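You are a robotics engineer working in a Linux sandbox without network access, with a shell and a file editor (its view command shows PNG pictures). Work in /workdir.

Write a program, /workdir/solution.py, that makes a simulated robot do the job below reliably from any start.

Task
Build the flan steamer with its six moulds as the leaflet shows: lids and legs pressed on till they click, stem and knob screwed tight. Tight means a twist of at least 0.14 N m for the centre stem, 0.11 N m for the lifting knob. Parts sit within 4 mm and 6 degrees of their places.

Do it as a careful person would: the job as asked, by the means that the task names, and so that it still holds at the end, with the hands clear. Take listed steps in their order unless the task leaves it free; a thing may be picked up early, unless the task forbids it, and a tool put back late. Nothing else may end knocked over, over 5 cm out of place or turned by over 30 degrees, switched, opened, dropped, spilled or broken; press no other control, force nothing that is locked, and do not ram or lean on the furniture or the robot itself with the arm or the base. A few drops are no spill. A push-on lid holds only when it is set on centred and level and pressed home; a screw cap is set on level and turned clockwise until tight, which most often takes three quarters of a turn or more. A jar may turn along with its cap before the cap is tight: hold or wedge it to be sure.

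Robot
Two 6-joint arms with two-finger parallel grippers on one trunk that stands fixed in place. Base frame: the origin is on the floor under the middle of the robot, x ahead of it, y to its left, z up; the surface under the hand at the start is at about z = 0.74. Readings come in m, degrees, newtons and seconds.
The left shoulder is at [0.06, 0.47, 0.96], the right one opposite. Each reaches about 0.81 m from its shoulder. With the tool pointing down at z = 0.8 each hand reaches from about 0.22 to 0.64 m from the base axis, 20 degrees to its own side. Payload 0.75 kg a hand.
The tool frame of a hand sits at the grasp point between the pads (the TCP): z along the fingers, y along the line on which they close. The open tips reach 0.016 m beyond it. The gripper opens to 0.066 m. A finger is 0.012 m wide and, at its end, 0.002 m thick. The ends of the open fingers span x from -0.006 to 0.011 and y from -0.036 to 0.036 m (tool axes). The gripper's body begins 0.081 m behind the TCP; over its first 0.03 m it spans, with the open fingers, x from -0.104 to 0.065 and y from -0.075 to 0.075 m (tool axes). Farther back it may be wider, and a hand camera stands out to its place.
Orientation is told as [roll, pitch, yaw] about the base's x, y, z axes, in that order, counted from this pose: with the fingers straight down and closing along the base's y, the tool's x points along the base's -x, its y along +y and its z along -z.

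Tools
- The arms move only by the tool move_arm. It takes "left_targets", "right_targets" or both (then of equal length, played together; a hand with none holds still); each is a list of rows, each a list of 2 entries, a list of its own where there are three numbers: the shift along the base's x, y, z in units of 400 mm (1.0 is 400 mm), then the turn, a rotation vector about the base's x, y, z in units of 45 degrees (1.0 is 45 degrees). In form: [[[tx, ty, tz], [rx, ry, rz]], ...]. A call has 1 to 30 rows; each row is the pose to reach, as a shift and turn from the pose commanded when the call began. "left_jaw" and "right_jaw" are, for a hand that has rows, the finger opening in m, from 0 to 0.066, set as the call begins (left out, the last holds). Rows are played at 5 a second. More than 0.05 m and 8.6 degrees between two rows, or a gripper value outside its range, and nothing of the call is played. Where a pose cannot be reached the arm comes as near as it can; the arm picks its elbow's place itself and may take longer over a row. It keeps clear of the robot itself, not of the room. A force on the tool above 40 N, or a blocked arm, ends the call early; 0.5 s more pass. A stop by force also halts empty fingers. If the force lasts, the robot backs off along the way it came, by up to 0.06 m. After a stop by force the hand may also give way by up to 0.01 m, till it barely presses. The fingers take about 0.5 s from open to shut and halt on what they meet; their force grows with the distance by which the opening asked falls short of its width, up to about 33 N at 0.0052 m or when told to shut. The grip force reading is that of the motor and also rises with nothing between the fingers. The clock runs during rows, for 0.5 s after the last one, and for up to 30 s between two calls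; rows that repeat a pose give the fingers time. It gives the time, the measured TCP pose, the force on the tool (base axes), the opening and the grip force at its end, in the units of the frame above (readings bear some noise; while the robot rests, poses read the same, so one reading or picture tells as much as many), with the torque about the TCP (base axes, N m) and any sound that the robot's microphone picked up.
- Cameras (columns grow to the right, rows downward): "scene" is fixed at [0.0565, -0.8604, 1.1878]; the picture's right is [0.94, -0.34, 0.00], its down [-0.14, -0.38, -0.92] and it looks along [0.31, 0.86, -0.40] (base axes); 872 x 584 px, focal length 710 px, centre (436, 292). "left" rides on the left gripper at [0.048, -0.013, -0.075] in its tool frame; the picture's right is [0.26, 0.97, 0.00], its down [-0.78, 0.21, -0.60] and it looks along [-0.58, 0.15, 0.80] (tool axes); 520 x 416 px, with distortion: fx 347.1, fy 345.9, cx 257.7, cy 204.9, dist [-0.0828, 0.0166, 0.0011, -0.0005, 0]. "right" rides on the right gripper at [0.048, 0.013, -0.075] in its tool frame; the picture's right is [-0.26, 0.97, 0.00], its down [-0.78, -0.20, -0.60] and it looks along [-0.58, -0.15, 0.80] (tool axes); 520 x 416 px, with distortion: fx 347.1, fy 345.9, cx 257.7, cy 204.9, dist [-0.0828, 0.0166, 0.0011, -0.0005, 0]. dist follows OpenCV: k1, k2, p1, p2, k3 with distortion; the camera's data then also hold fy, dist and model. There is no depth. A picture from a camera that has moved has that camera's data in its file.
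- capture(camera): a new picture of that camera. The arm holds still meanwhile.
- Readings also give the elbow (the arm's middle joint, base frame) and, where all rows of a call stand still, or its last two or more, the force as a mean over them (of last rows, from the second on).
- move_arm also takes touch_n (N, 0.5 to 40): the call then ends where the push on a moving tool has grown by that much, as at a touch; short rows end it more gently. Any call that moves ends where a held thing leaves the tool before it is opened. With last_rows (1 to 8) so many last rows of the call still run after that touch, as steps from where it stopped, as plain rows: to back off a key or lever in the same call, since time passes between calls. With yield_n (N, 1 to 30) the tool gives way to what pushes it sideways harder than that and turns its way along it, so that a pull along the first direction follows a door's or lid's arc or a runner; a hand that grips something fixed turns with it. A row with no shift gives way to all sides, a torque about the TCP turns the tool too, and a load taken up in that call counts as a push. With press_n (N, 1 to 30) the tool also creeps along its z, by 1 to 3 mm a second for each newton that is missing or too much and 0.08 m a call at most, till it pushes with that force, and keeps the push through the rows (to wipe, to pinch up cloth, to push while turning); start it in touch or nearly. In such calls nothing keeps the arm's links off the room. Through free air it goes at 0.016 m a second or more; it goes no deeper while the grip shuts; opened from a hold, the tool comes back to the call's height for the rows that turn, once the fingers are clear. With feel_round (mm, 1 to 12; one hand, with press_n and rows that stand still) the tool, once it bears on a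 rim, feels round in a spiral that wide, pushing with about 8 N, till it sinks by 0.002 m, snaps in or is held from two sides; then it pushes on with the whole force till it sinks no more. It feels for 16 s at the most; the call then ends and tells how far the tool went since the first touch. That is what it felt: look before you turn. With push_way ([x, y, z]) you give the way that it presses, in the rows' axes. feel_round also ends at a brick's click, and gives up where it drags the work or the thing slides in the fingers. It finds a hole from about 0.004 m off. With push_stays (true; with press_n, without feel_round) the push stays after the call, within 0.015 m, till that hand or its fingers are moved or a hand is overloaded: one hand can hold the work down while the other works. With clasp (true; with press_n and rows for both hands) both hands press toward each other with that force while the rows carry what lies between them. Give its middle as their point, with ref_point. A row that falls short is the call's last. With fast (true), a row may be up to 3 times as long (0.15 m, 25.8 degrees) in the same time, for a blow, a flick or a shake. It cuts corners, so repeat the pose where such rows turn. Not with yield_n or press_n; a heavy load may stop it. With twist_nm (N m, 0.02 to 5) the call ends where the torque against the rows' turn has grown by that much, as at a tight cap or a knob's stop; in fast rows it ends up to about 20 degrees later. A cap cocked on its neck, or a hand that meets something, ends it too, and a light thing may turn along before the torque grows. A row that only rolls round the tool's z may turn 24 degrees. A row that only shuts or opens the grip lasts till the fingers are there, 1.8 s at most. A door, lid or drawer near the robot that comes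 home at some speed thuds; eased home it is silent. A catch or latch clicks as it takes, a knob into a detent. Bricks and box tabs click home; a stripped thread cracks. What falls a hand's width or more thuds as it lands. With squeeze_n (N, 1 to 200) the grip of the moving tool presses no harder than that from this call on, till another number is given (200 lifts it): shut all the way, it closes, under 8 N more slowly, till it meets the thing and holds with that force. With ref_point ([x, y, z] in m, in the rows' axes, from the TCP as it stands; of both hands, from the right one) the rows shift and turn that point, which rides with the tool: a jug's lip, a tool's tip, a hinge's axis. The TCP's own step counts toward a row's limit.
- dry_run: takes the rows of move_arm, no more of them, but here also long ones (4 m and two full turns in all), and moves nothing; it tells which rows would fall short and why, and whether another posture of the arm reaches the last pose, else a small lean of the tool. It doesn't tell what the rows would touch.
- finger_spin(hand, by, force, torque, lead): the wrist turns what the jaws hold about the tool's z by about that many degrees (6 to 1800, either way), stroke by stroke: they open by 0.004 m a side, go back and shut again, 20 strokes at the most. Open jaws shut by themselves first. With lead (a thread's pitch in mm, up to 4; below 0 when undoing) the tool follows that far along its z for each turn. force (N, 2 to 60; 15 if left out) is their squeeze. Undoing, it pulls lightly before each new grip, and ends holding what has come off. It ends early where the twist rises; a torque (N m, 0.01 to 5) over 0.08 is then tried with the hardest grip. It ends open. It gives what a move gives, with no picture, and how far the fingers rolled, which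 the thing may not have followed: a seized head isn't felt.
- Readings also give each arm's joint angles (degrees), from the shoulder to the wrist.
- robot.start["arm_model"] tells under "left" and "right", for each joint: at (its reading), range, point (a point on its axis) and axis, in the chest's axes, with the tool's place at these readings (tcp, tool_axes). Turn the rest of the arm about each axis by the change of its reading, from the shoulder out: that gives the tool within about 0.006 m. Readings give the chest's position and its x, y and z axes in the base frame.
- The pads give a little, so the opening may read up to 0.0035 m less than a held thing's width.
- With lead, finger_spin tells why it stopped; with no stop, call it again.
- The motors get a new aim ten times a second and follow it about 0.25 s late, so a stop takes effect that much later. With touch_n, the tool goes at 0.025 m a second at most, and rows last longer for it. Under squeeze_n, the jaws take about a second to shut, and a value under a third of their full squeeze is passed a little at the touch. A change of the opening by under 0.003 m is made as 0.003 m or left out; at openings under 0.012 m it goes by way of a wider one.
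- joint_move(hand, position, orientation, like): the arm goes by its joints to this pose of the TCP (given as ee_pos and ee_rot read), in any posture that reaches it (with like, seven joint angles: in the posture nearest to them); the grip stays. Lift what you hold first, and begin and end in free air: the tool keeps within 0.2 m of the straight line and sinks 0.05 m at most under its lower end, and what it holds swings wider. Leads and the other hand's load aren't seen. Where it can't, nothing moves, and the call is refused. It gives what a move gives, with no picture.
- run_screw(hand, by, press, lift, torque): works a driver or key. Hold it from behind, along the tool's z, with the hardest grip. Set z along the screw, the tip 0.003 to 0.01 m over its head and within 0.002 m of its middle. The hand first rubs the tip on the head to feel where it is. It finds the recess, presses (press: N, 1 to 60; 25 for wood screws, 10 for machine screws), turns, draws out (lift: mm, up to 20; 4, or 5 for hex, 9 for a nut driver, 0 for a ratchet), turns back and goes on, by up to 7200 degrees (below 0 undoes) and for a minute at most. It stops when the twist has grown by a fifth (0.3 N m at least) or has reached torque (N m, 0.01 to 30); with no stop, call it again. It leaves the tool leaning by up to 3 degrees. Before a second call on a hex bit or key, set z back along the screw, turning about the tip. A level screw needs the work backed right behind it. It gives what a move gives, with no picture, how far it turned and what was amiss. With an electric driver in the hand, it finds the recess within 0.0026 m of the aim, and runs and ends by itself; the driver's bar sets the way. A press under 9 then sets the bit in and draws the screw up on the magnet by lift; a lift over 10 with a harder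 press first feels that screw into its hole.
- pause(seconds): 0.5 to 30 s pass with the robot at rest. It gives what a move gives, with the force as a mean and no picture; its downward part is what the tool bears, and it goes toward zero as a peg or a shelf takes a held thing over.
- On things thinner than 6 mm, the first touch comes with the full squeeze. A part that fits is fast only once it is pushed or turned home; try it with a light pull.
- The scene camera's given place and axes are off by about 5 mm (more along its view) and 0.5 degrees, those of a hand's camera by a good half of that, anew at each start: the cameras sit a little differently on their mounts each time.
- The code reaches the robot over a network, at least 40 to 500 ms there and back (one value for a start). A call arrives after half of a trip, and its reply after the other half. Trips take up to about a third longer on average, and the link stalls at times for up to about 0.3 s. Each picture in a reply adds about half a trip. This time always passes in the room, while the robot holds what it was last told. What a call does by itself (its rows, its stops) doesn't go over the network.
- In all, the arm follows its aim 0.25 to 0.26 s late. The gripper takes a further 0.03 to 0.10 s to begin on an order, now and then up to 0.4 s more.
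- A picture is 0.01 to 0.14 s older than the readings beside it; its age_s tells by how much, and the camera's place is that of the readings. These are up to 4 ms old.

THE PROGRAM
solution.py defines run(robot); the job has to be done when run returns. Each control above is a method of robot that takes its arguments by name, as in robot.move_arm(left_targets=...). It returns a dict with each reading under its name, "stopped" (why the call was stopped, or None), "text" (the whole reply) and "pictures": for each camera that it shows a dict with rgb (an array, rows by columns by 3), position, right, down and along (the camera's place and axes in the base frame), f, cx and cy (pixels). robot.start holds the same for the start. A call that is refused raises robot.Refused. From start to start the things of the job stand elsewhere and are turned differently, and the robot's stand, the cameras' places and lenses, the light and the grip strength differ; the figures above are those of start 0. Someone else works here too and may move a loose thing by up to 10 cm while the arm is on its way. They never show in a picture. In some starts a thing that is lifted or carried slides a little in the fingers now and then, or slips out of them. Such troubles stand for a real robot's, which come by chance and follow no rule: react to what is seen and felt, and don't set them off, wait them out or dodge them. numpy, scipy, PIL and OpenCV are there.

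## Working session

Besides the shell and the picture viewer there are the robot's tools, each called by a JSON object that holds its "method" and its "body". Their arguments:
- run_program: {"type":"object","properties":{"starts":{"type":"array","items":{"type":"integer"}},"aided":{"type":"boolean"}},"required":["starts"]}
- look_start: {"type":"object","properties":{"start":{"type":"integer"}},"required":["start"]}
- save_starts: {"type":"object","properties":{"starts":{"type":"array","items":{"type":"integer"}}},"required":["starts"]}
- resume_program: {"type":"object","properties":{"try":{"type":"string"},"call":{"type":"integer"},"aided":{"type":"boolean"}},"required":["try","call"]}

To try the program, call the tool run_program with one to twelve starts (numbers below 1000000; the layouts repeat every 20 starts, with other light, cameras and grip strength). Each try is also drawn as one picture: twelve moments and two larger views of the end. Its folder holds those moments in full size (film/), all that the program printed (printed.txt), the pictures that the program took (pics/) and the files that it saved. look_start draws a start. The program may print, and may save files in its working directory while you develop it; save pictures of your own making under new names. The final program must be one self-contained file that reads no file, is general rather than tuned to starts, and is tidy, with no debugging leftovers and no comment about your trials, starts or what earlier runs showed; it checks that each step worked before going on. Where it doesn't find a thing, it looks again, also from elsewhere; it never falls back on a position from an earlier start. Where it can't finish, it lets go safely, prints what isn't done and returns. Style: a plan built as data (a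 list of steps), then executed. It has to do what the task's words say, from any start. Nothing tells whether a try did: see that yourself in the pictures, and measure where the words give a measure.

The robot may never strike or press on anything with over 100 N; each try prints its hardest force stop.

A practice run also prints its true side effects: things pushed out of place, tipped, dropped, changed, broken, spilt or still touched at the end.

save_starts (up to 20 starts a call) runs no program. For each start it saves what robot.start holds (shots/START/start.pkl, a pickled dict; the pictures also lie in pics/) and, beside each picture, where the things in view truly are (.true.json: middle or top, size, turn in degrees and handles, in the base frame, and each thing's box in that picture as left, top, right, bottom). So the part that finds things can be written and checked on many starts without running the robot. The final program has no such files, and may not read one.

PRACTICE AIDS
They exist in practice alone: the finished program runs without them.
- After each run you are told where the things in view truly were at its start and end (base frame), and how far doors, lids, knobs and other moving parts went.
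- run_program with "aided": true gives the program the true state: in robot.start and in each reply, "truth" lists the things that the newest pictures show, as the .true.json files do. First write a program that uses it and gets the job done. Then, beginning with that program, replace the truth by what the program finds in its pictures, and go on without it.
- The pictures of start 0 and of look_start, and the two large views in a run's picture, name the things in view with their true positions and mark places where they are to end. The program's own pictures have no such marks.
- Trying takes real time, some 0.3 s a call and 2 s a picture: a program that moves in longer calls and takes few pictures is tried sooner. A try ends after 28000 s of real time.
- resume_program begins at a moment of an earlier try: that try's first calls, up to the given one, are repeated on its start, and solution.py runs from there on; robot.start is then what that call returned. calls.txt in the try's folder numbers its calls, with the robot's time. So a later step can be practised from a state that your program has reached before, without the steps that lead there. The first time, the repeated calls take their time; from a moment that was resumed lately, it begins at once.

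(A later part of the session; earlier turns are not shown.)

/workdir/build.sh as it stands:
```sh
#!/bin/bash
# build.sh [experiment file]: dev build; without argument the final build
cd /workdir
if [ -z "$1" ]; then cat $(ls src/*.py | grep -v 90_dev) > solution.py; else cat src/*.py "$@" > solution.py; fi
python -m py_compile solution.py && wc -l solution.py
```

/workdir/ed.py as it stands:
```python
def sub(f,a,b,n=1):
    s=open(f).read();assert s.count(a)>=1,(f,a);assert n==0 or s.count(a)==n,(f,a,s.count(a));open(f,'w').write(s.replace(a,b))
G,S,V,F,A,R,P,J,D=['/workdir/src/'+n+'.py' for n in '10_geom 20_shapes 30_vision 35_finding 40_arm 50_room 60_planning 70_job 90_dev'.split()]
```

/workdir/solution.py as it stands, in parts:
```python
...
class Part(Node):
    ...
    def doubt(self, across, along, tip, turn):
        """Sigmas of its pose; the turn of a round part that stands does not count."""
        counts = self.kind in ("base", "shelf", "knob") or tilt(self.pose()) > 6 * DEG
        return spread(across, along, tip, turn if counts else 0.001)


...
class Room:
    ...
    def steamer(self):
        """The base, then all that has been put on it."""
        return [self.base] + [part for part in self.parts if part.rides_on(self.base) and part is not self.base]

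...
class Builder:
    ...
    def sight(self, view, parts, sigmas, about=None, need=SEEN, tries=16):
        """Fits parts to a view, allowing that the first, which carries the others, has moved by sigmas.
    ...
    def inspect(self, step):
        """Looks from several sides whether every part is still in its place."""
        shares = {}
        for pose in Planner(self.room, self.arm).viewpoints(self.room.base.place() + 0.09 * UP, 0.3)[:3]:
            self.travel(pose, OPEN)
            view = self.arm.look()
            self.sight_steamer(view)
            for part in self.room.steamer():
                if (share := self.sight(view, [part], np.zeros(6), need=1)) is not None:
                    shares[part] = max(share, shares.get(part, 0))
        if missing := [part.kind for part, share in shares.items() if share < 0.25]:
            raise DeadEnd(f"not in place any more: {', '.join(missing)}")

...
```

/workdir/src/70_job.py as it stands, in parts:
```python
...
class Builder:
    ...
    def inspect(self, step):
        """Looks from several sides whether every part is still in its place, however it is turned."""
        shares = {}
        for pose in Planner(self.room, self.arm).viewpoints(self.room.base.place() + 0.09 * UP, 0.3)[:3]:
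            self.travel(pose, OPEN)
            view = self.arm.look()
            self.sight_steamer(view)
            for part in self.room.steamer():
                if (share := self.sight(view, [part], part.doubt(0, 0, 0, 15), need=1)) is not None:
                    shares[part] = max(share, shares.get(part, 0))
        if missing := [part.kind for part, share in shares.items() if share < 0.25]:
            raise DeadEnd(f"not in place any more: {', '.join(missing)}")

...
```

```bash
cd /workdir; python - <<'E'
from ed import *
sub(J,'''"""Looks from several sides whether every part is still in its place, however it is turned."""
        shares = {}
''','''"""Looks from several sides whether the parts are still in their places, however they are turned.
        The legs are mostly hidden; the shelf that rests on them stands for them."""
        shares, parts = {}, [part for part in self.room.steamer() if part.kind != "leg"]
''')
sub(J,'''            for part in self.room.steamer():
                if (share := self.sight(view, [part], part.doubt(0, 0, 0, 15)''','''            for part in parts:
                if (share := self.sight(view, [part], part.doubt(0, 0, 0, 15)''')
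E
./build.sh; diff old/v66/solution.py solution.py; cat src/40_arm.py src/35_finding.py
```

```text
1966 solution.py
1875,1876c1875,1877
<         """Looks from several sides whether every part is still in its place."""
<         shares = {}
---
>         """Looks from several sides whether the parts are still in their places, however they are turned.
>         The legs are mostly hidden; the shelf that rests on them stands for them."""
>         shares, parts = {}, [part for part in self.room.steamer() if part.kind != "leg"]
1881,1882c1882,1883
<             for part in self.room.steamer():
<                 if (share := self.sight(view, [part], np.zeros(6), need=1)) is not None:
---
>             for part in parts:
>                 if (share := self.sight(view, [part], part.doubt(0, 0, 0, 15), need=1)) is not None:


# ---------------------------------------------------------------- the arms

OPEN = 0.066
HEAVY = 1.4  # load on the shoulder, in kg m, that it lifts with ease
STIFFNESS = np.array([2.4, 5.0, 5.0, 2.4, 2.4, 1.0]) / DEG
LEAD = DEG * np.array([[-0.13, -0.45, -0.35, -0.12, -0.22, -0.18], [0.13, 0.42, 0.2, 0.12, 0.2, 0.18]])
LEAD_PER_LOAD = DEG * np.array([[0, -2.28, -0.88, 0, 0, 0], [0, -0.77, -0.33, 0, 0, 0]])


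class Trouble(Exception):
    """A step did not go as planned."""


class DeadEnd(Exception):
    """Trying again would not help."""


def read_pose(reply, hand):
    turn = Rotation.from_euler("xyz", reply[hand + "_ee_rot"], degrees=True).as_matrix()
    return frame(reply[hand + "_ee_pos"], turn @ FINGERS_DOWN)


def line(a, b, step, angle=7.5 * DEG):
    """Poses on the straight way from a to b, b included."""
    turn = rot_log(b[:3, :3] @ a[:3, :3].T)
    n = max(1, int(np.ceil(max(norm(b[:3, 3] - a[:3, 3]) / step, norm(turn) / angle))))
    return [frame(a[:3, 3] + k / n * (b - a)[:3, 3], rot_exp(k / n * turn) @ a[:3, :3]) for k in range(1, n + 1)]


class Arm:
    """Moves one hand to true poses, leading each joint by its friction and sag."""

    def __init__(self, robot, belief, hand):
        start = robot.start
        self.robot, self.belief, self.hand = robot, belief, hand
        self.shoulder = np.array(start["arm_model"][hand]["point"][1]) + start["chest position"]
        self.tool = Tool(belief, self.shoulder)
        self.camera = Node(belief, self.tool, np.eye(4), spread(2.5, 3.0, 0.25, 0.25))
        self.aim = read_pose(start, hand)
        self.lead_trim = np.zeros((2, 6))
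        self.load = None
        self.clicks = 0
        self.note(start)

    def note(self, reply):
        self.reading = reading = read_pose(reply, self.hand)
        self.posture = list(reply[self.hand + "_joint angles"])
        self.width = reply[self.hand + "_grip_width"]
        self.push = reply[self.hand + "_force"][2]
        self.twist = -reading[:3, 2] @ reply[self.hand + "_moment"]
        self.tool.read(reading)

    def ask(self, control, **arguments):
        """Calls the robot, and counts the clicks that it heard meanwhile."""
        try:
            reply = getattr(self.robot, control)(**arguments)
        except self.robot.Refused as refusal:
            raise Trouble(f"{control} was refused: {refusal}") from None
        self.clicks += any(row.startswith("heard") and ("snap" in row or "click" in row)
                           for row in reply["text"].splitlines())
        return reply

    def pose(self):
        return self.tool.pose()

    def distance(self, point):
        return norm((point - self.shoulder)[..., :2])

    def has_dropped(self):
        return self.load is not None and self.width < 0.5 * HOLDS[self.load.kind].width * MM

    def burden(self, q, part):
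        """The load on the joints with a part in the hand."""
        return self.tool.load(q, HOLDS[part.kind].weight if part else 0)

    def lead(self, q):
        """How far the aim must be from each joint for it to move down (row 0) or up (row 1)."""
        return self.lead_trim + LEAD + LEAD_PER_LOAD * self.burden(q, self.load)

    def joint_aim(self):
        return joints_for(self.shoulder, self.aim)

    def aim_to_push(self, force, over=None):
        """The joint aim that pushes down with about this force, along the plumb line through a reading."""
        over = self.reading if over is None else over
        q = joints_for(self.shoulder, shifted(over, (self.reading - over)[2, 3] * UP))
        pose, axes, points = forward(self.shoulder, q)
        bend = force * (axes * cross(pose[:3, 3] - points, -UP)).sum(1) / STIFFNESS
        low, high = self.lead(q)
        return q + np.clip((low + high) / 2 + 3 * bend, low, high) + bend

    def take_aim(self):
        """Gives the arm an absolute aim where it is, so that the aim is known again."""
        pose = forward(self.shoulder, self.aim_to_push(0))[0]
        angles = Rotation.from_matrix(pose[:3, :3] @ FINGERS_DOWN).as_euler("xyz", degrees=True)
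        self.aim = forward(self.shoulder, self.tool.q)[0]
        with contextlib.suppress(Trouble):
            self.note(self.ask("joint_move", hand=self.hand, position=pose[:3, 3].tolist(),
                               orientation=angles.tolist(), like=self.posture))
            self.aim = pose

    def send(self, poses, **options):
        """Plays commanded poses as rows. Gives False if the robot stopped early."""
        for first in range(0, len(poses), 30):
            batch = poses[first:first + 30]
            options[self.hand + "_targets"] = [[((p - self.aim)[:3, 3] / 0.4).tolist(),
                                                (rot_log(p[:3, :3] @ self.aim[:3, :3].T) / (45 * DEG)).tolist()]
                                               for p in batch]
            reply = self.ask("move_arm", **options)
            self.note(reply)
            self.aim = batch[-1]
            if reply["stopped"] or "out of reach" in reply["text"]:
                self.take_aim()
                return False
        return True

    def play(self, aims, **options):
        poses = [self.aim]
        for aim in aims:
            poses += line(poses[-1], forward(self.shoulder, aim)[0], 0.048, 8.3 * DEG)
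        return self.send(poses[1:], **options)

    def bear_down(self, force, rows=3, over=None):
        return self.play(np.linspace(self.joint_aim(), self.aim_to_push(force, over), rows + 1)[1:])

    def roll(self, by, step, rest=0, **options):
        """Turns the last joint alone."""
        poses = [self.aim @ frame(rotation=rot_z(a)) for a in np.linspace(0, by, 1 + int(np.ceil(abs(by) / step)))[1:]]
        return self.send(poses + poses[-1:] * rest, **options)

    def set_jaw(self, opening, rows=2):
        self.play([self.aim_to_push(0)] * rows, **{self.hand + "_jaw": float(min(opening, OPEN))})

    def follow(self, poses, rest=1, free=True, **options):
        """Takes the tool through true poses, one a row. In free air it learns from where it comes to rest."""
        path = [self.tool.q]
        for q in map(self.tool.reading_for, poses):
            # Under a heavy load the shoulder jams if its aim runs far ahead.
            climb = np.interp(self.burden(path[-1], self.load)[1], (1.2, 1.32, HEAVY, 1.5), (7, 2, 0.7, 0.3)) * DEG
            path += list(np.linspace(path[-1], q, 2 + int(max(0, path[-1][1] - q[1]) / climb))[1:])
        aims, at, bias, way = [], self.tool.q, self.joint_aim() - self.tool.q, np.zeros(6)
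        for q in path[1:]:
            low, high = self.lead(q)
            moving = np.abs(q - at) > 0.025 * DEG
            way = np.where(moving, np.sign(q - at), way)
            still = np.clip(bias, 0.75 * low + 0.25 * high, 0.25 * low + 0.75 * high)
            lead = np.select([way > 0, way < 0], [high, low], still)
            if not aims and np.abs(lead - bias).max() > 0.3 * DEG:
                aims.append(at + bias + 0.8 * (lead - bias))
            at = np.where(moving, q, at)
            aims.append(at + lead)
        done = self.play(aims + aims[-1:] * rest, **options)
        if self.has_dropped() or not done:
            raise Trouble("a part slipped out" if self.has_dropped() else "a move was stopped")
        if free:
            miss = np.clip(path[-1] - self.tool.q, -0.25 * DEG, 0.25 * DEG)
            self.lead_trim = 0.75 * self.lead_trim + 0.35 * miss * [way < 0, way > 0]

    def go(self, pose, step=0.02, **options):
        """A straight move of the tool."""
        self.follow(line(self.pose(), pose, step), **options)

    def sink(self, poses, point):
        """A short way down. Where the forearm is about level, the shoulder's friction would spoil it:
        then the shoulder stays still, and the tool tilts a little about a point of it instead."""
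        axis, angles = rot_z(bearing(poses[0][:3, 3] - self.shoulder))[:, 1], np.linspace(-1.5, 1.5, 11) * DEG

        def tilted(pose, angle):
            pivot = frame(apply(pose, point))
            return pivot @ frame(rotation=rot_exp(angle * axis)) @ inverse(pivot) @ pose

        def sparing(pose):
            shoulders = [self.tool.reading_for(tilted(pose, angle))[1] for angle in angles]
            return tilted(pose, np.interp(self.tool.q[1], shoulders, angles))

        self.follow(map(sparing, poses) if self.tool.q[1:3].sum() < 97 * DEG else poses, rest=2, free=False)

    def settle(self, pose, point, within, free=True):
        """Moves to a pose again and again till a point of the tool is this near to its place."""
        for _ in range(6):
            miss = apply(self.pose(), point) - apply(pose, point)
            if norm(miss[:2]) < within and abs(miss[2]) < 1.5 * MM:
                return
            self.go(pose, 0.01, free=free)

    def finger_corners(self):
        spans = np.array([[[0, self.width / 2, 0]], [[0, -self.width / 2, 0]]])
        return (FINGERS + spans) * (1, SIDE[self.hand], 1)

    def picture(self):
        return self.ask("capture", camera=self.hand)["pictures"][self.hand]

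    def look(self):
        """A new view from the hand's camera, without the fingers."""
        view = View(self.picture(), self.camera, self.width).recalled()
        for corners in self.finger_corners():
            outer = corners[0] + 0.6 * (corners[0] - corners[1])
            for piece in (np.vstack([corners[:4], outer, corners[-2:]]), corners[3:]):
                hull = cv2.convexHull(view.project(piece, self.camera.relative()).round().astype(np.int32))
                cv2.fillConvexPoly(view.clear, hull, 0)
                cv2.polylines(view.clear, [hull], True, 0, 9)
        return view

    def find_camera(self):
        """Learns where the camera sits from the outline of the open fingers; tells if they were seen."""
        picture = self.picture()
        self.camera.local = inverse(self.reading) @ picture_pose(picture)
        points, tangents = [], []
        for corners in self.finger_corners():
            for a, b, n in zip(corners, corners[1:], (30, 6, 40)):
                points.append(a + np.linspace(0.1, 0.9, n)[:, None] * (b - a))
                tangents.append(np.tile((b - a) / norm(b - a), (n, 1)))
        lines = np.vstack(points), np.vstack(tangents), np.ones(152)
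        return fit_outlines(View(picture, self.camera, self.width), lambda: {self.tool: lines}, 0.8, 40) > 0.8


# ---------------------------------------------------------------- finding parts on the table

GRID = 2 * MM
CELL = 20
MAP = np.stack(np.meshgrid(0.16 + GRID * np.arange(19 * CELL), -0.72 + GRID * np.arange(36 * CELL), [TRAY_Z - MM],
                           indexing="ij"), -1)[:, :, 0]
SEAT = Shape([(0, 0, [(0, 7, 0), (26, 7, 0.4), (26.1, 17, 1), (24, 17, 0), (23, 16, 0.4), (23, 10.6, 0.7),
                      (0, 10.6, 0)])])


def evidence(view, shape, area, rest=np.eye(4)):
    """For each place of the map within area: how much of the shape's outline there lies on edges,
    and how much of it is in view. rest is how the shape lies on that place."""
    camera = view.camera.pose()
    eye = camera[:3, 3]
    result = np.zeros((2, *MAP.shape[:2]), np.float32)
    for i, j in itertools.product(range(0, MAP.shape[0], CELL), range(0, MAP.shape[1], CELL)):
        cell = np.s_[i:i + CELL, j:j + CELL]
        middle = MAP[cell].mean((0, 1))
        scale = view.focal[0] / norm(middle - eye)
        if not area[cell].any() or scale < 550 or (middle - eye) @ camera[:3, 2] < 0.6 * norm(middle - eye):
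            continue
        pose = shifted(rest, middle)
        local_eye = apply(inverse(pose), eye)
        points, tangents, weights = shape.edges(local_eye, max(4 / scale, 3 * MM))
        seen = ~shape.hides(points, local_eye)
        points = apply(pose, points[seen])
        uv, normals = view.project_edges(points, tangents[seen] @ pose[:3, :3].T, camera)
        weights = balanced(weights[seen], normals)
        slopes = (view.project(points + MM * np.eye(3)[:2, None], camera) - uv) / MM
        uv = (uv + np.tensordot((MAP[cell] - middle)[..., :2], slopes, 1)).astype(np.float32)
        blur = np.clip(round(1.5 * scale * GRID) / 2, 1.5, 3.0)
        result[(0, *cell)] = view.agreement(uv, normals, blur) @ weights
        result[(1, *cell)] = sample(view.clear, uv) @ weights
    return result


def score_map(views, shape, area, rest=np.eye(4)):
    """How well the views together show the shape at each place: about 0.6 where it is, 0.2 elsewhere."""
    matched = seen = 0
    for view in views:
        maps = evidence(view.recalled(), shape, area, rest)
        matched, seen = matched + cv2.dilate(maps[0], np.ones((3, 3), np.uint8)), seen + maps[1]
    return area * matched / (seen + 0.3)


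def shine(views, shape, pose):
    """The share of a lying rod's length at which the views show something paler than on both sides of it."""
    axis = apply(pose, np.outer(np.linspace(0.05, 0.85, 20) * shape.height, UP))
    aside = np.cross(pose[:3, 2], UP) * (shape.radius + 8 * MM)
    paler = []
    for view in views:
        uv = view.recalled().project(np.array([axis, axis + aside, axis - aside]))
        middle, *sides = sample(cv2.dilate(view.rgb.min(2), np.ones((5, 5), np.uint8)), uv)
        paler += list((middle > 1.15 * np.maximum(*sides))[sample(view.clear, uv).min(0) > 0.99])
    return sum(paler) / (len(paler) + 5)


def spider_map(seats):
    """From the score of single seats, the best score of three round each place, and their turn."""
    seats = cv2.dilate(seats, np.ones((3, 3), np.uint8))
    best, turns = np.zeros((2, *seats.shape))
    for turn in np.arange(-60, 60, 3) * DEG:
        offsets = [np.round((rot_z(turn) @ seat)[:2] * MM / GRID).astype(int) for seat in SEATS]
        scores = sum(np.roll(seats, -offset, (0, 1)) for offset in offsets) / 3
        best, turns = np.maximum(scores, best), np.where(scores > best, turn, turns)
    return best, turns


def peaks(scores, count, apart):
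    """The map's best places, as (score, index), no two of them nearer than apart."""
    scores, found = cv2.GaussianBlur(scores.astype(np.float32), (0, 0), 0.8), []
    for _ in range(count):
        index = np.unravel_index(scores.argmax(), scores.shape)
        found.append((scores[index], index))
        scores[norm(MAP - MAP[index]) < apart] = 0
    return found


def table_picture(views):
    """The table's colours from above, one pixel for each place of the map."""
    layers = []
    for view in views:
        camera = view.recalled().camera.pose()
        uv, rays = view.project(MAP), MAP - camera[:3, 3]
        seen = (sample(view.clear, uv) > 0.99) & (rays @ camera[:3, 2] > 0.6 * norm(rays))
        layers.append(np.where(seen[..., None], sample(cv2.blur(view.rgb, (3, 3)), uv), np.int16(256)))
    layers = np.sort(layers, 0)
    middle = (layers < 256).sum(0, keepdims=True) // 2
    return np.take_along_axis(layers, middle, 0)[0] % 256.0


def patches(mask, least_area):
    """Outlines of the mask's large patches, as (column, row) points, largest first."""
    mask = cv2.morphologyEx(mask.astype(np.uint8), cv2.MORPH_OPEN, np.ones((5, 5), np.uint8))
    contours, _ = cv2.findContours(mask, cv2.RETR_EXTERNAL, cv2.CHAIN_APPROX_NONE)
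    found = sorted(contours, key=cv2.contourArea, reverse=True)
    return [points[:, 0] for points in found if cv2.contourArea(points) * GRID ** 2 > least_area]


def rectangle(points):
    """The corners of the rectangle whose sides run along most of a ragged outline."""
    middle, found = (points.min(0) + points.max(0)) / 2, []
    for turn in np.arange(-45, 45) * DEG:
        axes = rot_z(turn)[:2, :2]
        offsets = np.round((points - middle) @ axes).astype(int).T
        votes = [np.convolve(np.bincount(u[u > 0.6 * u.max()]), (1, 2, 2, 2, 1))[2:] for u in (*offsets, *-offsets)]
        a, b, c, d = (side.argmax() for side in votes)
        corners = middle + np.array([(a, b), (a, -d), (-c, -d), (-c, b)]) @ axes.T
        found.append((sum(side.max() for side in votes), corners))
    return max(found, key=lambda entry: entry[0])[1].astype(np.float32)


def depth_inside(outlines):
    """For each place of the map, how far inside the outlines it is; below zero outside."""
    mask = np.zeros(MAP.shape[:2], np.uint8)
    for corners in outlines:
        cv2.fillConvexPoly(mask, corners.round().astype(np.int32), 1)
    return GRID * (cv2.distanceTransform(mask, cv2.DIST_L2, 5) - cv2.distanceTransform(1 - mask, cv2.DIST_L2, 5))


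def on_map(layer, points):
    return sample(layer, ((points - MAP[0, 0]) / GRID)[..., 1::-1])
```

```bash
cd /workdir; sed -n '1,/^def fit(/p' src/30_vision.py; awk 'length>120' solution.py | wc -l; python -m pyflakes solution.py 2>&1 | head; grep -n -i "open(\|pickle\|truth\|debug\|start [0-9]\|trial run\|TODO" solution.py
```

```text
# ---------------------------------------------------------------- pictures

def sample(image, uv):
    """The image's values at pixel positions of any shape; zero outside it."""
    flat = uv.reshape(-1, 2).astype(np.float32)
    count, width = len(flat), 4096 if len(flat) > 4096 else max(len(flat), 1)
    flat = np.resize(flat, (max(1, -(-count // width)), width, 2))
    values = cv2.remap(image, flat, None, cv2.INTER_LINEAR)
    return values.reshape(-1, *image.shape[2:])[:count].reshape(uv.shape[:-1] + image.shape[2:])


def picture_pose(picture):
    axes = np.c_[picture["right"], picture["down"], picture["along"]]
    return frame(picture["position"], Rotation.from_matrix(axes).as_matrix())


class View:
    """One picture, with its lens, its edge maps and the node that carries the camera."""

    def __init__(self, picture, camera, opening):
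        self.camera = camera
        self.reading = picture_pose(picture) @ inverse(camera.local)
        self.rgb = np.asarray(picture["rgb"])
        self.focal = np.array([picture["f"], picture.get("fy", picture["f"])])
        self.centre = np.array([picture["cx"], picture["cy"]])
        self.dist = np.array(picture.get("dist", np.zeros(5)))
        levels = np.sqrt(cv2.GaussianBlur(self.rgb.astype(np.float32), (0, 0), 0.7) + 12) * 22
        gx, gy = cv2.Scharr(levels, -1, 1, 0) / 32, cv2.Scharr(levels, -1, 0, 1) / 32
        self.tensor = np.dstack([(gx * gx).sum(2), (gx * gy).sum(2), (gy * gy).sum(2)])
        self.floor = max(3.0, 1.6 * np.sqrt(np.median(self.tensor[..., 0] + self.tensor[..., 2])))
        self.clear = np.pad(np.ones(np.subtract(self.rgb.shape[:2], 6), np.float32), 3)
        self.opening = opening

    def recalled(self):
        """Sets the arm's reading to the one that it had for this picture."""
        self.camera.parent.read(self.reading)
        return self

    def project(self, points, pose=None):
        pose = self.camera.pose() if pose is None else pose
        local = (points - pose[:3, 3]) @ pose[:3, :3]
        depth = np.maximum(local[..., 2], MM)
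        x, y = np.clip(local[..., 0] / depth, -1.6, 1.6), np.clip(local[..., 1] / depth, -1.6, 1.6)
        k1, k2, p1, p2 = self.dist[:4]
        r2 = x * x + y * y
        radial = 1 + r2 * (k1 + r2 * k2)
        return np.stack([x * radial + 2 * p1 * x * y + p2 * (r2 + 2 * x * x),
                         y * radial + p1 * (r2 + 2 * y * y) + 2 * p2 * x * y], -1) * self.focal + self.centre

    def shows(self, points):
        """Which points are in the picture and not behind a finger."""
        uv = self.project(points)
        between_pads = np.abs(apply(inverse(self.camera.parent.pose()), points)[:, 1]) < self.opening / 2 + 2 * MM
        inside = ((uv > 3) & (uv < np.subtract(self.rgb.shape[1::-1], 4))).all(1)
        return np.where(between_pads, inside, sample(self.clear, uv) > 0.99)

    def project_edges(self, points, tangents, pose=None):
        """Pixel positions and unit normals of edge points."""
        pose = self.camera.pose() if pose is None else pose
        uv = self.project(points, pose)
        along = self.project(points + 1e-4 * tangents, pose) - uv
        along /= norm(along)[..., None] + 1e-12
        return uv, np.stack([along[..., 1], -along[..., 0]], -1)

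    @functools.lru_cache(maxsize=6)
    def edge_field(self, blur):
        xx, xy, yy = cv2.split(self.tensor)
        peak = cv2.dilate(xx + yy, np.ones((3, 3), np.uint8))
        weight = self.clear * ((xx + yy) / (peak + 1e-6)) ** 2 / (peak + (1.5 * self.floor) ** 2)
        field = np.dstack([(xx - yy) * weight, 2 * xy * weight]) * np.hypot(1, 1.5 * blur)
        return cv2.GaussianBlur(field.astype(np.float32), (0, 0), blur)

    def agreement(self, uv, normals, blur):
        """About 1 where the picture has an edge across the normal, 0 in blank or cluttered places."""
        values = sample(self.edge_field(blur), uv)
        nx, ny = normals[..., 0], normals[..., 1]
        return np.minimum(values[..., 0] * (nx * nx - ny * ny) + values[..., 1] * 2 * nx * ny, 1)

    def nearest_edges(self, uv, normals, reach):
        """For each point the offset along its normal to the best edge nearby, and how sure it is."""
        offsets = np.arange(-reach - 0.5, reach + 0.51, 0.5)
        t = sample(self.tensor, uv[:, None] + offsets[:, None] * normals[:, None])
        nx, ny = normals[:, :1], normals[:, 1:]
        across = np.maximum(t[..., 0] * nx * nx + 2 * t[..., 1] * nx * ny + t[..., 2] * ny * ny, 0)
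        aligned = across > 0.75 * (t[..., 0] + t[..., 2])
        g = cv2.blur(np.sqrt(across), (3, 1))
        mid = g[:, 1:-1]
        peaks = (mid > g[:, :-2]) & (mid >= g[:, 2:]) & (mid > self.floor) & aligned[:, 1:-1]
        merit = peaks * np.minimum(mid, 5 * self.floor) * np.exp(-(offsets[1:-1] / reach) ** 2)
        rows, best = np.arange(len(uv)), merit.argmax(1) + 1
        a, b, c = g[rows, best - 1], g[rows, best], g[rows, best + 1]
        offset = offsets[best] + np.clip(0.25 * (a - c) / np.minimum(a - 2 * b + c, -1e-6), -0.5, 0.5)
        return offset, (merit.max(1) > 0) * np.minimum(b / (3 * self.floor), 1)


# ---------------------------------------------------------------- what is known, and how well

class Belief:
    """Mean and covariance of small corrections to all poses and to the arms' readings."""

    def __init__(self):
        self.x = np.zeros(0)
        self.cov = np.zeros((0, 0))

    def add(self, sigmas):
        span = slice(len(self.x), len(self.x) + len(sigmas))
        self.x = np.r_[self.x, np.zeros(len(sigmas))]
        self.cov = np.pad(self.cov, (0, len(sigmas)))
        self.loosen(span, sigmas)
        return span

    def loosen(self, span, sigmas):
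        self.cov[span, span] += np.diag(np.square(sigmas))

    def fade(self, span, keep, sigmas):
        """Keeps only this share of what is known about the span."""
        self.x[span] *= keep
        self.cov[span, :] *= keep
        self.cov[:, span] *= keep
        self.loosen(span, np.sqrt(1 - keep ** 2) * np.asarray(sigmas))

    def snapshot(self):
        return self.x.copy(), self.cov.copy()

    def restore(self, snapshot):
        self.x, self.cov = (array.copy() for array in snapshot)

    def solve(self, prior, jacobian, residual, weight):
        """Best state for measurements linearised at the present one, and the covariance it takes off."""
        used = np.flatnonzero(np.abs(jacobian).sum(0))
        j = jacobian[:, used]
        info = j.T @ (j * weight[:, None])
        spread = self.cov[:, used]
        mix = np.linalg.inv(np.eye(len(used)) + info @ spread[used])
        pull = mix @ (j.T @ (weight * (j @ (self.x - prior)[used] - residual)))
        return prior + spread @ pull, spread @ mix @ info @ spread.T, pull @ spread[used] @ pull


def spread(across, along, tip, turn):
    """Sigmas of a pose in its own axes, from mm and degrees."""
    return np.array([across * MM, across * MM, along * MM, tip * DEG, tip * DEG, turn * DEG])


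class Node:
    """A frame that stands in the room or rides on another one."""

    def __init__(self, belief, parent, local, sigmas):
        self.belief, self.parent, self.local = belief, parent, local
        self.span = belief.add(sigmas)

    def relative(self):
        return self.local @ small_move(self.belief.x[self.span])

    def pose(self):
        return self.parent.pose() @ self.relative() if self.parent else self.relative()

    def place(self):
        return self.pose()[:3, 3]

    def jacobian(self):
        j = self.parent.jacobian() if self.parent else np.zeros((6, len(self.belief.x)))
        j[:, self.span] = twists(self.pose())
        return j

    def put(self, parent, local, sigmas):
        self.parent, self.local = parent, local
        self.belief.fade(self.span, 0.0, sigmas)

    def loosen(self, sigmas, about=None):
        """Adds doubt along and about the axes of a frame; left out, those of the room at the node's place."""
        mix = twists(inverse(self.pose()) @ (frame(self.place()) if about is None else about))
        self.belief.cov[self.span, self.span] += mix * np.square(sigmas) @ mix.T


class Part(Node):
    def __init__(self, belief, kind, pose, sigmas):
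        super().__init__(belief, None, pose, sigmas)
        self.kind, self.shape = kind, SHAPES[kind]

    def rides_on(self, node):
        return self is node or isinstance(self.parent, Part) and self.parent.rides_on(node)

    def lies(self):
        return tilt(self.pose()) > 60 * DEG

    def doubt(self, across, along, tip, turn):
        """Sigmas of its pose; the turn of a round part that stands does not count."""
        counts = self.kind in ("base", "shelf", "knob") or tilt(self.pose()) > 6 * DEG
        return spread(across, along, tip, turn if counts else 0.001)


class Tool:
    """An arm's true tool frame: the read joints plus fixed offsets, flex under weight, and play."""

    OFFSET = DEG * np.array([1.0, 1.2, 1.8, 3.0, 2.5, 3.0])
    FLEX = DEG * np.array([0.01, 0.8, 1.0, 4.0, 5.0, 0.01])
    PLAY = DEG * np.array([0.05, 0.06, 0.08, 0.15, 0.15, 0.15])

    def __init__(self, belief, shoulder):
        self.belief, self.shoulder = belief, shoulder
        self.offset, self.flex, self.play = (belief.add(s) for s in (self.OFFSET, self.FLEX, self.PLAY))
        self.q = None

    def load(self, q, weight=0):
        """Gravity's torque on the joints, in kg m."""
        pose, axes, points = forward(self.shoulder, q)
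        masses = [(0.5, points[2], 2), (0.8, points[3], 3), (0.9, apply(pose, (-0.01, 0, -0.1)), 6),
                  (weight, pose[:3, 3], 3)]
        return sum(mass * (axes * cross(at - points, -UP)).sum(1) * (np.arange(6) < joints)
                   for mass, at, joints in masses)

    def read(self, pose):
        q = joints_for(self.shoulder, pose)
        if self.q is not None:
            self.belief.fade(self.play, np.exp(-np.abs(q - self.q).max() / (15 * DEG)), self.PLAY)
        self.q, self.torque = q, self.load(q)

    def error(self, torque):
        x = self.belief.x
        return x[self.offset] + x[self.flex] * torque + x[self.play]

    def pose(self):
        return forward(self.shoulder, self.q + self.error(self.torque))[0]

    def jacobian(self):
        _, axes, points = forward(self.shoulder, self.q + self.error(self.torque))
        j = np.zeros((6, len(self.belief.x)))
        j[:, self.offset] = j[:, self.play] = np.c_[np.cross(points, axes), axes].T
        j[:, self.flex] = j[:, self.play] * self.torque
        return j

    def reading_for(self, pose):
        """The joint readings at which the tool truly has this pose."""
        q = joints_for(self.shoulder, pose)
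        return q - self.error(self.load(q))


# ---------------------------------------------------------------- fitting edges

def outline(view, part, others=(), pixels=3.0, pose=None):
    """The part's edges that the view can see: points and tangents in its frame, and weights."""
    pose = part.pose() if pose is None else pose
    eye = view.camera.place()
    middle = apply(pose, (0, 0, part.shape.height / 2))
    step = pixels * norm(eye - middle) / view.focal[0]
    points, tangents, weights = part.shape.edges(apply(inverse(pose), eye), step)
    world = apply(pose, points)
    seen = np.flatnonzero(view.shows(world))
    for thing in [part] + [other for other in others if other is not part]:
        into = inverse(pose if thing is part else thing.pose())
        local, local_eye = apply(into, world[seen]), apply(into, eye)
        size = np.hypot(thing.shape.radius, thing.shape.height / 2)
        ray = local_eye - local
        near = norm(np.cross(ray, local - (0, 0, thing.shape.height / 2))) < size * norm(ray)
        if near.any():
            seen = np.delete(seen, np.flatnonzero(near)[thing.shape.hides(local[near], local_eye)])
    return points[seen], tangents[seen], weights[seen]


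def balanced(weights, normals):
    """Weights that sum to one and keep long straight edges from outvoting the rest."""
    alike = normals @ normals.T
    for _ in range(4):
        alike *= alike
    weights = weights / np.sqrt(alike @ weights + 1e-3)
    return weights / weights.sum()


def edge_rows(view, node, points, tangents):
    """Pixels and normals of a node's edge points, and how each pixel moves with the state."""
    pose, camera = node.pose(), view.camera.pose()
    world = apply(pose, points)
    uv, normals = view.project_edges(world, tangents @ pose[:3, :3].T, camera)
    slope = ((view.project(world + 1e-5 * np.eye(3)[:, None], camera) - uv) * normals).sum(2).T / 1e-5
    return uv, normals, np.c_[slope, np.cross(world, slope)] @ (node.jacobian() - view.camera.jacobian())


def refine(view, outlines, prior, reaches=(3, 2, 2, 1.5, 1.5)):
    """Moves the state till the outlines lie on edges. Gives each node's share of matched edge,
    the covariance this takes off, and how surprising the new state is."""
    belief = view.camera.belief
    for reach in reaches:
        rows, shares = [], {}
        for node, (points, tangents, weights) in outlines.items():
            uv, normals, jacobian = edge_rows(view, node, points, tangents)
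            offset, sure = view.nearest_edges(uv, normals, reach)
            trust = weights * sure * min(1.0, 120 / weights.sum())
            rows.append((jacobian, -offset, trust / (1 + (2.5 * offset / reach) ** 2)))
            shares[node] = balanced(weights, normals) @ ((sure > 0) & (np.abs(offset) < 0.9))
        belief.x, gain, surprise = belief.solve(prior, *(np.concatenate(column) for column in zip(*rows)))
    return shares, gain, surprise


def best_shift(view, uv, normals, weights, reach, blur):
    """The shift of an outline in the picture, within reach, that puts most of it on edges."""
    steps = np.arange(-int(reach / blur), int(reach / blur) + 1) * blur
    shifts = np.stack(np.meshgrid(steps, steps), -1).reshape(-1, 2)
    scores = view.agreement(uv + shifts[:, None], normals, blur) @ weights / weights.sum()
    return scores.max(), shifts[scores.argmax()]


def search(view, outlines, prior, tries):
    """Tries states drawn from the belief, each slid to where it matches best; gives the best few."""
    belief = view.camera.belief
    thin = max(1, sum(len(o[0]) for o in outlines.values()) // 130)
    rows = [(*edge_rows(view, node, o[0][::thin], o[1][::thin]), o[2][::thin]) for node, o in outlines.items()]
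    uv, normals, jacobian, weights = (np.concatenate(column) for column in zip(*rows))
    used = np.flatnonzero(np.abs(jacobian).sum(0))
    values, vectors = np.linalg.eigh(belief.cov[np.ix_(used, used)])
    root = vectors * np.sqrt(np.maximum(values, 0))
    doubt = norm(jacobian[:, used] @ root).max()
    blur = 1.0 if doubt < 6 else 2.0
    dice = np.random.default_rng(0)
    found = []
    for k in range(tries if doubt > 1.5 else 1):
        draw = root @ dice.normal(size=len(used)) * (k > 0)
        slide = np.linalg.lstsq(normals, jacobian[:, used] @ draw, rcond=None)[0]
        moved = uv + normals * (jacobian[:, used] @ draw - normals @ slide)[:, None]
        score, shift = best_shift(view, moved, normals, weights, np.clip(3 * doubt, 2, 60), blur)
        found.append((score, ((moved + shift - uv) * normals).sum(1)))
    found.sort(key=lambda entry: -entry[0])
    return [belief.solve(prior, jacobian, -offsets, weights)[0] for _, offsets in found[:4]]


def fit(view, parts, others=(), need=0.55, tries=16):
0
python3.13: No module named pyflakes
```

```bash
cd /workdir; mkdir -p old/v70; cp src/*.py solution.py old/v70/
```

```text
(no output)
```

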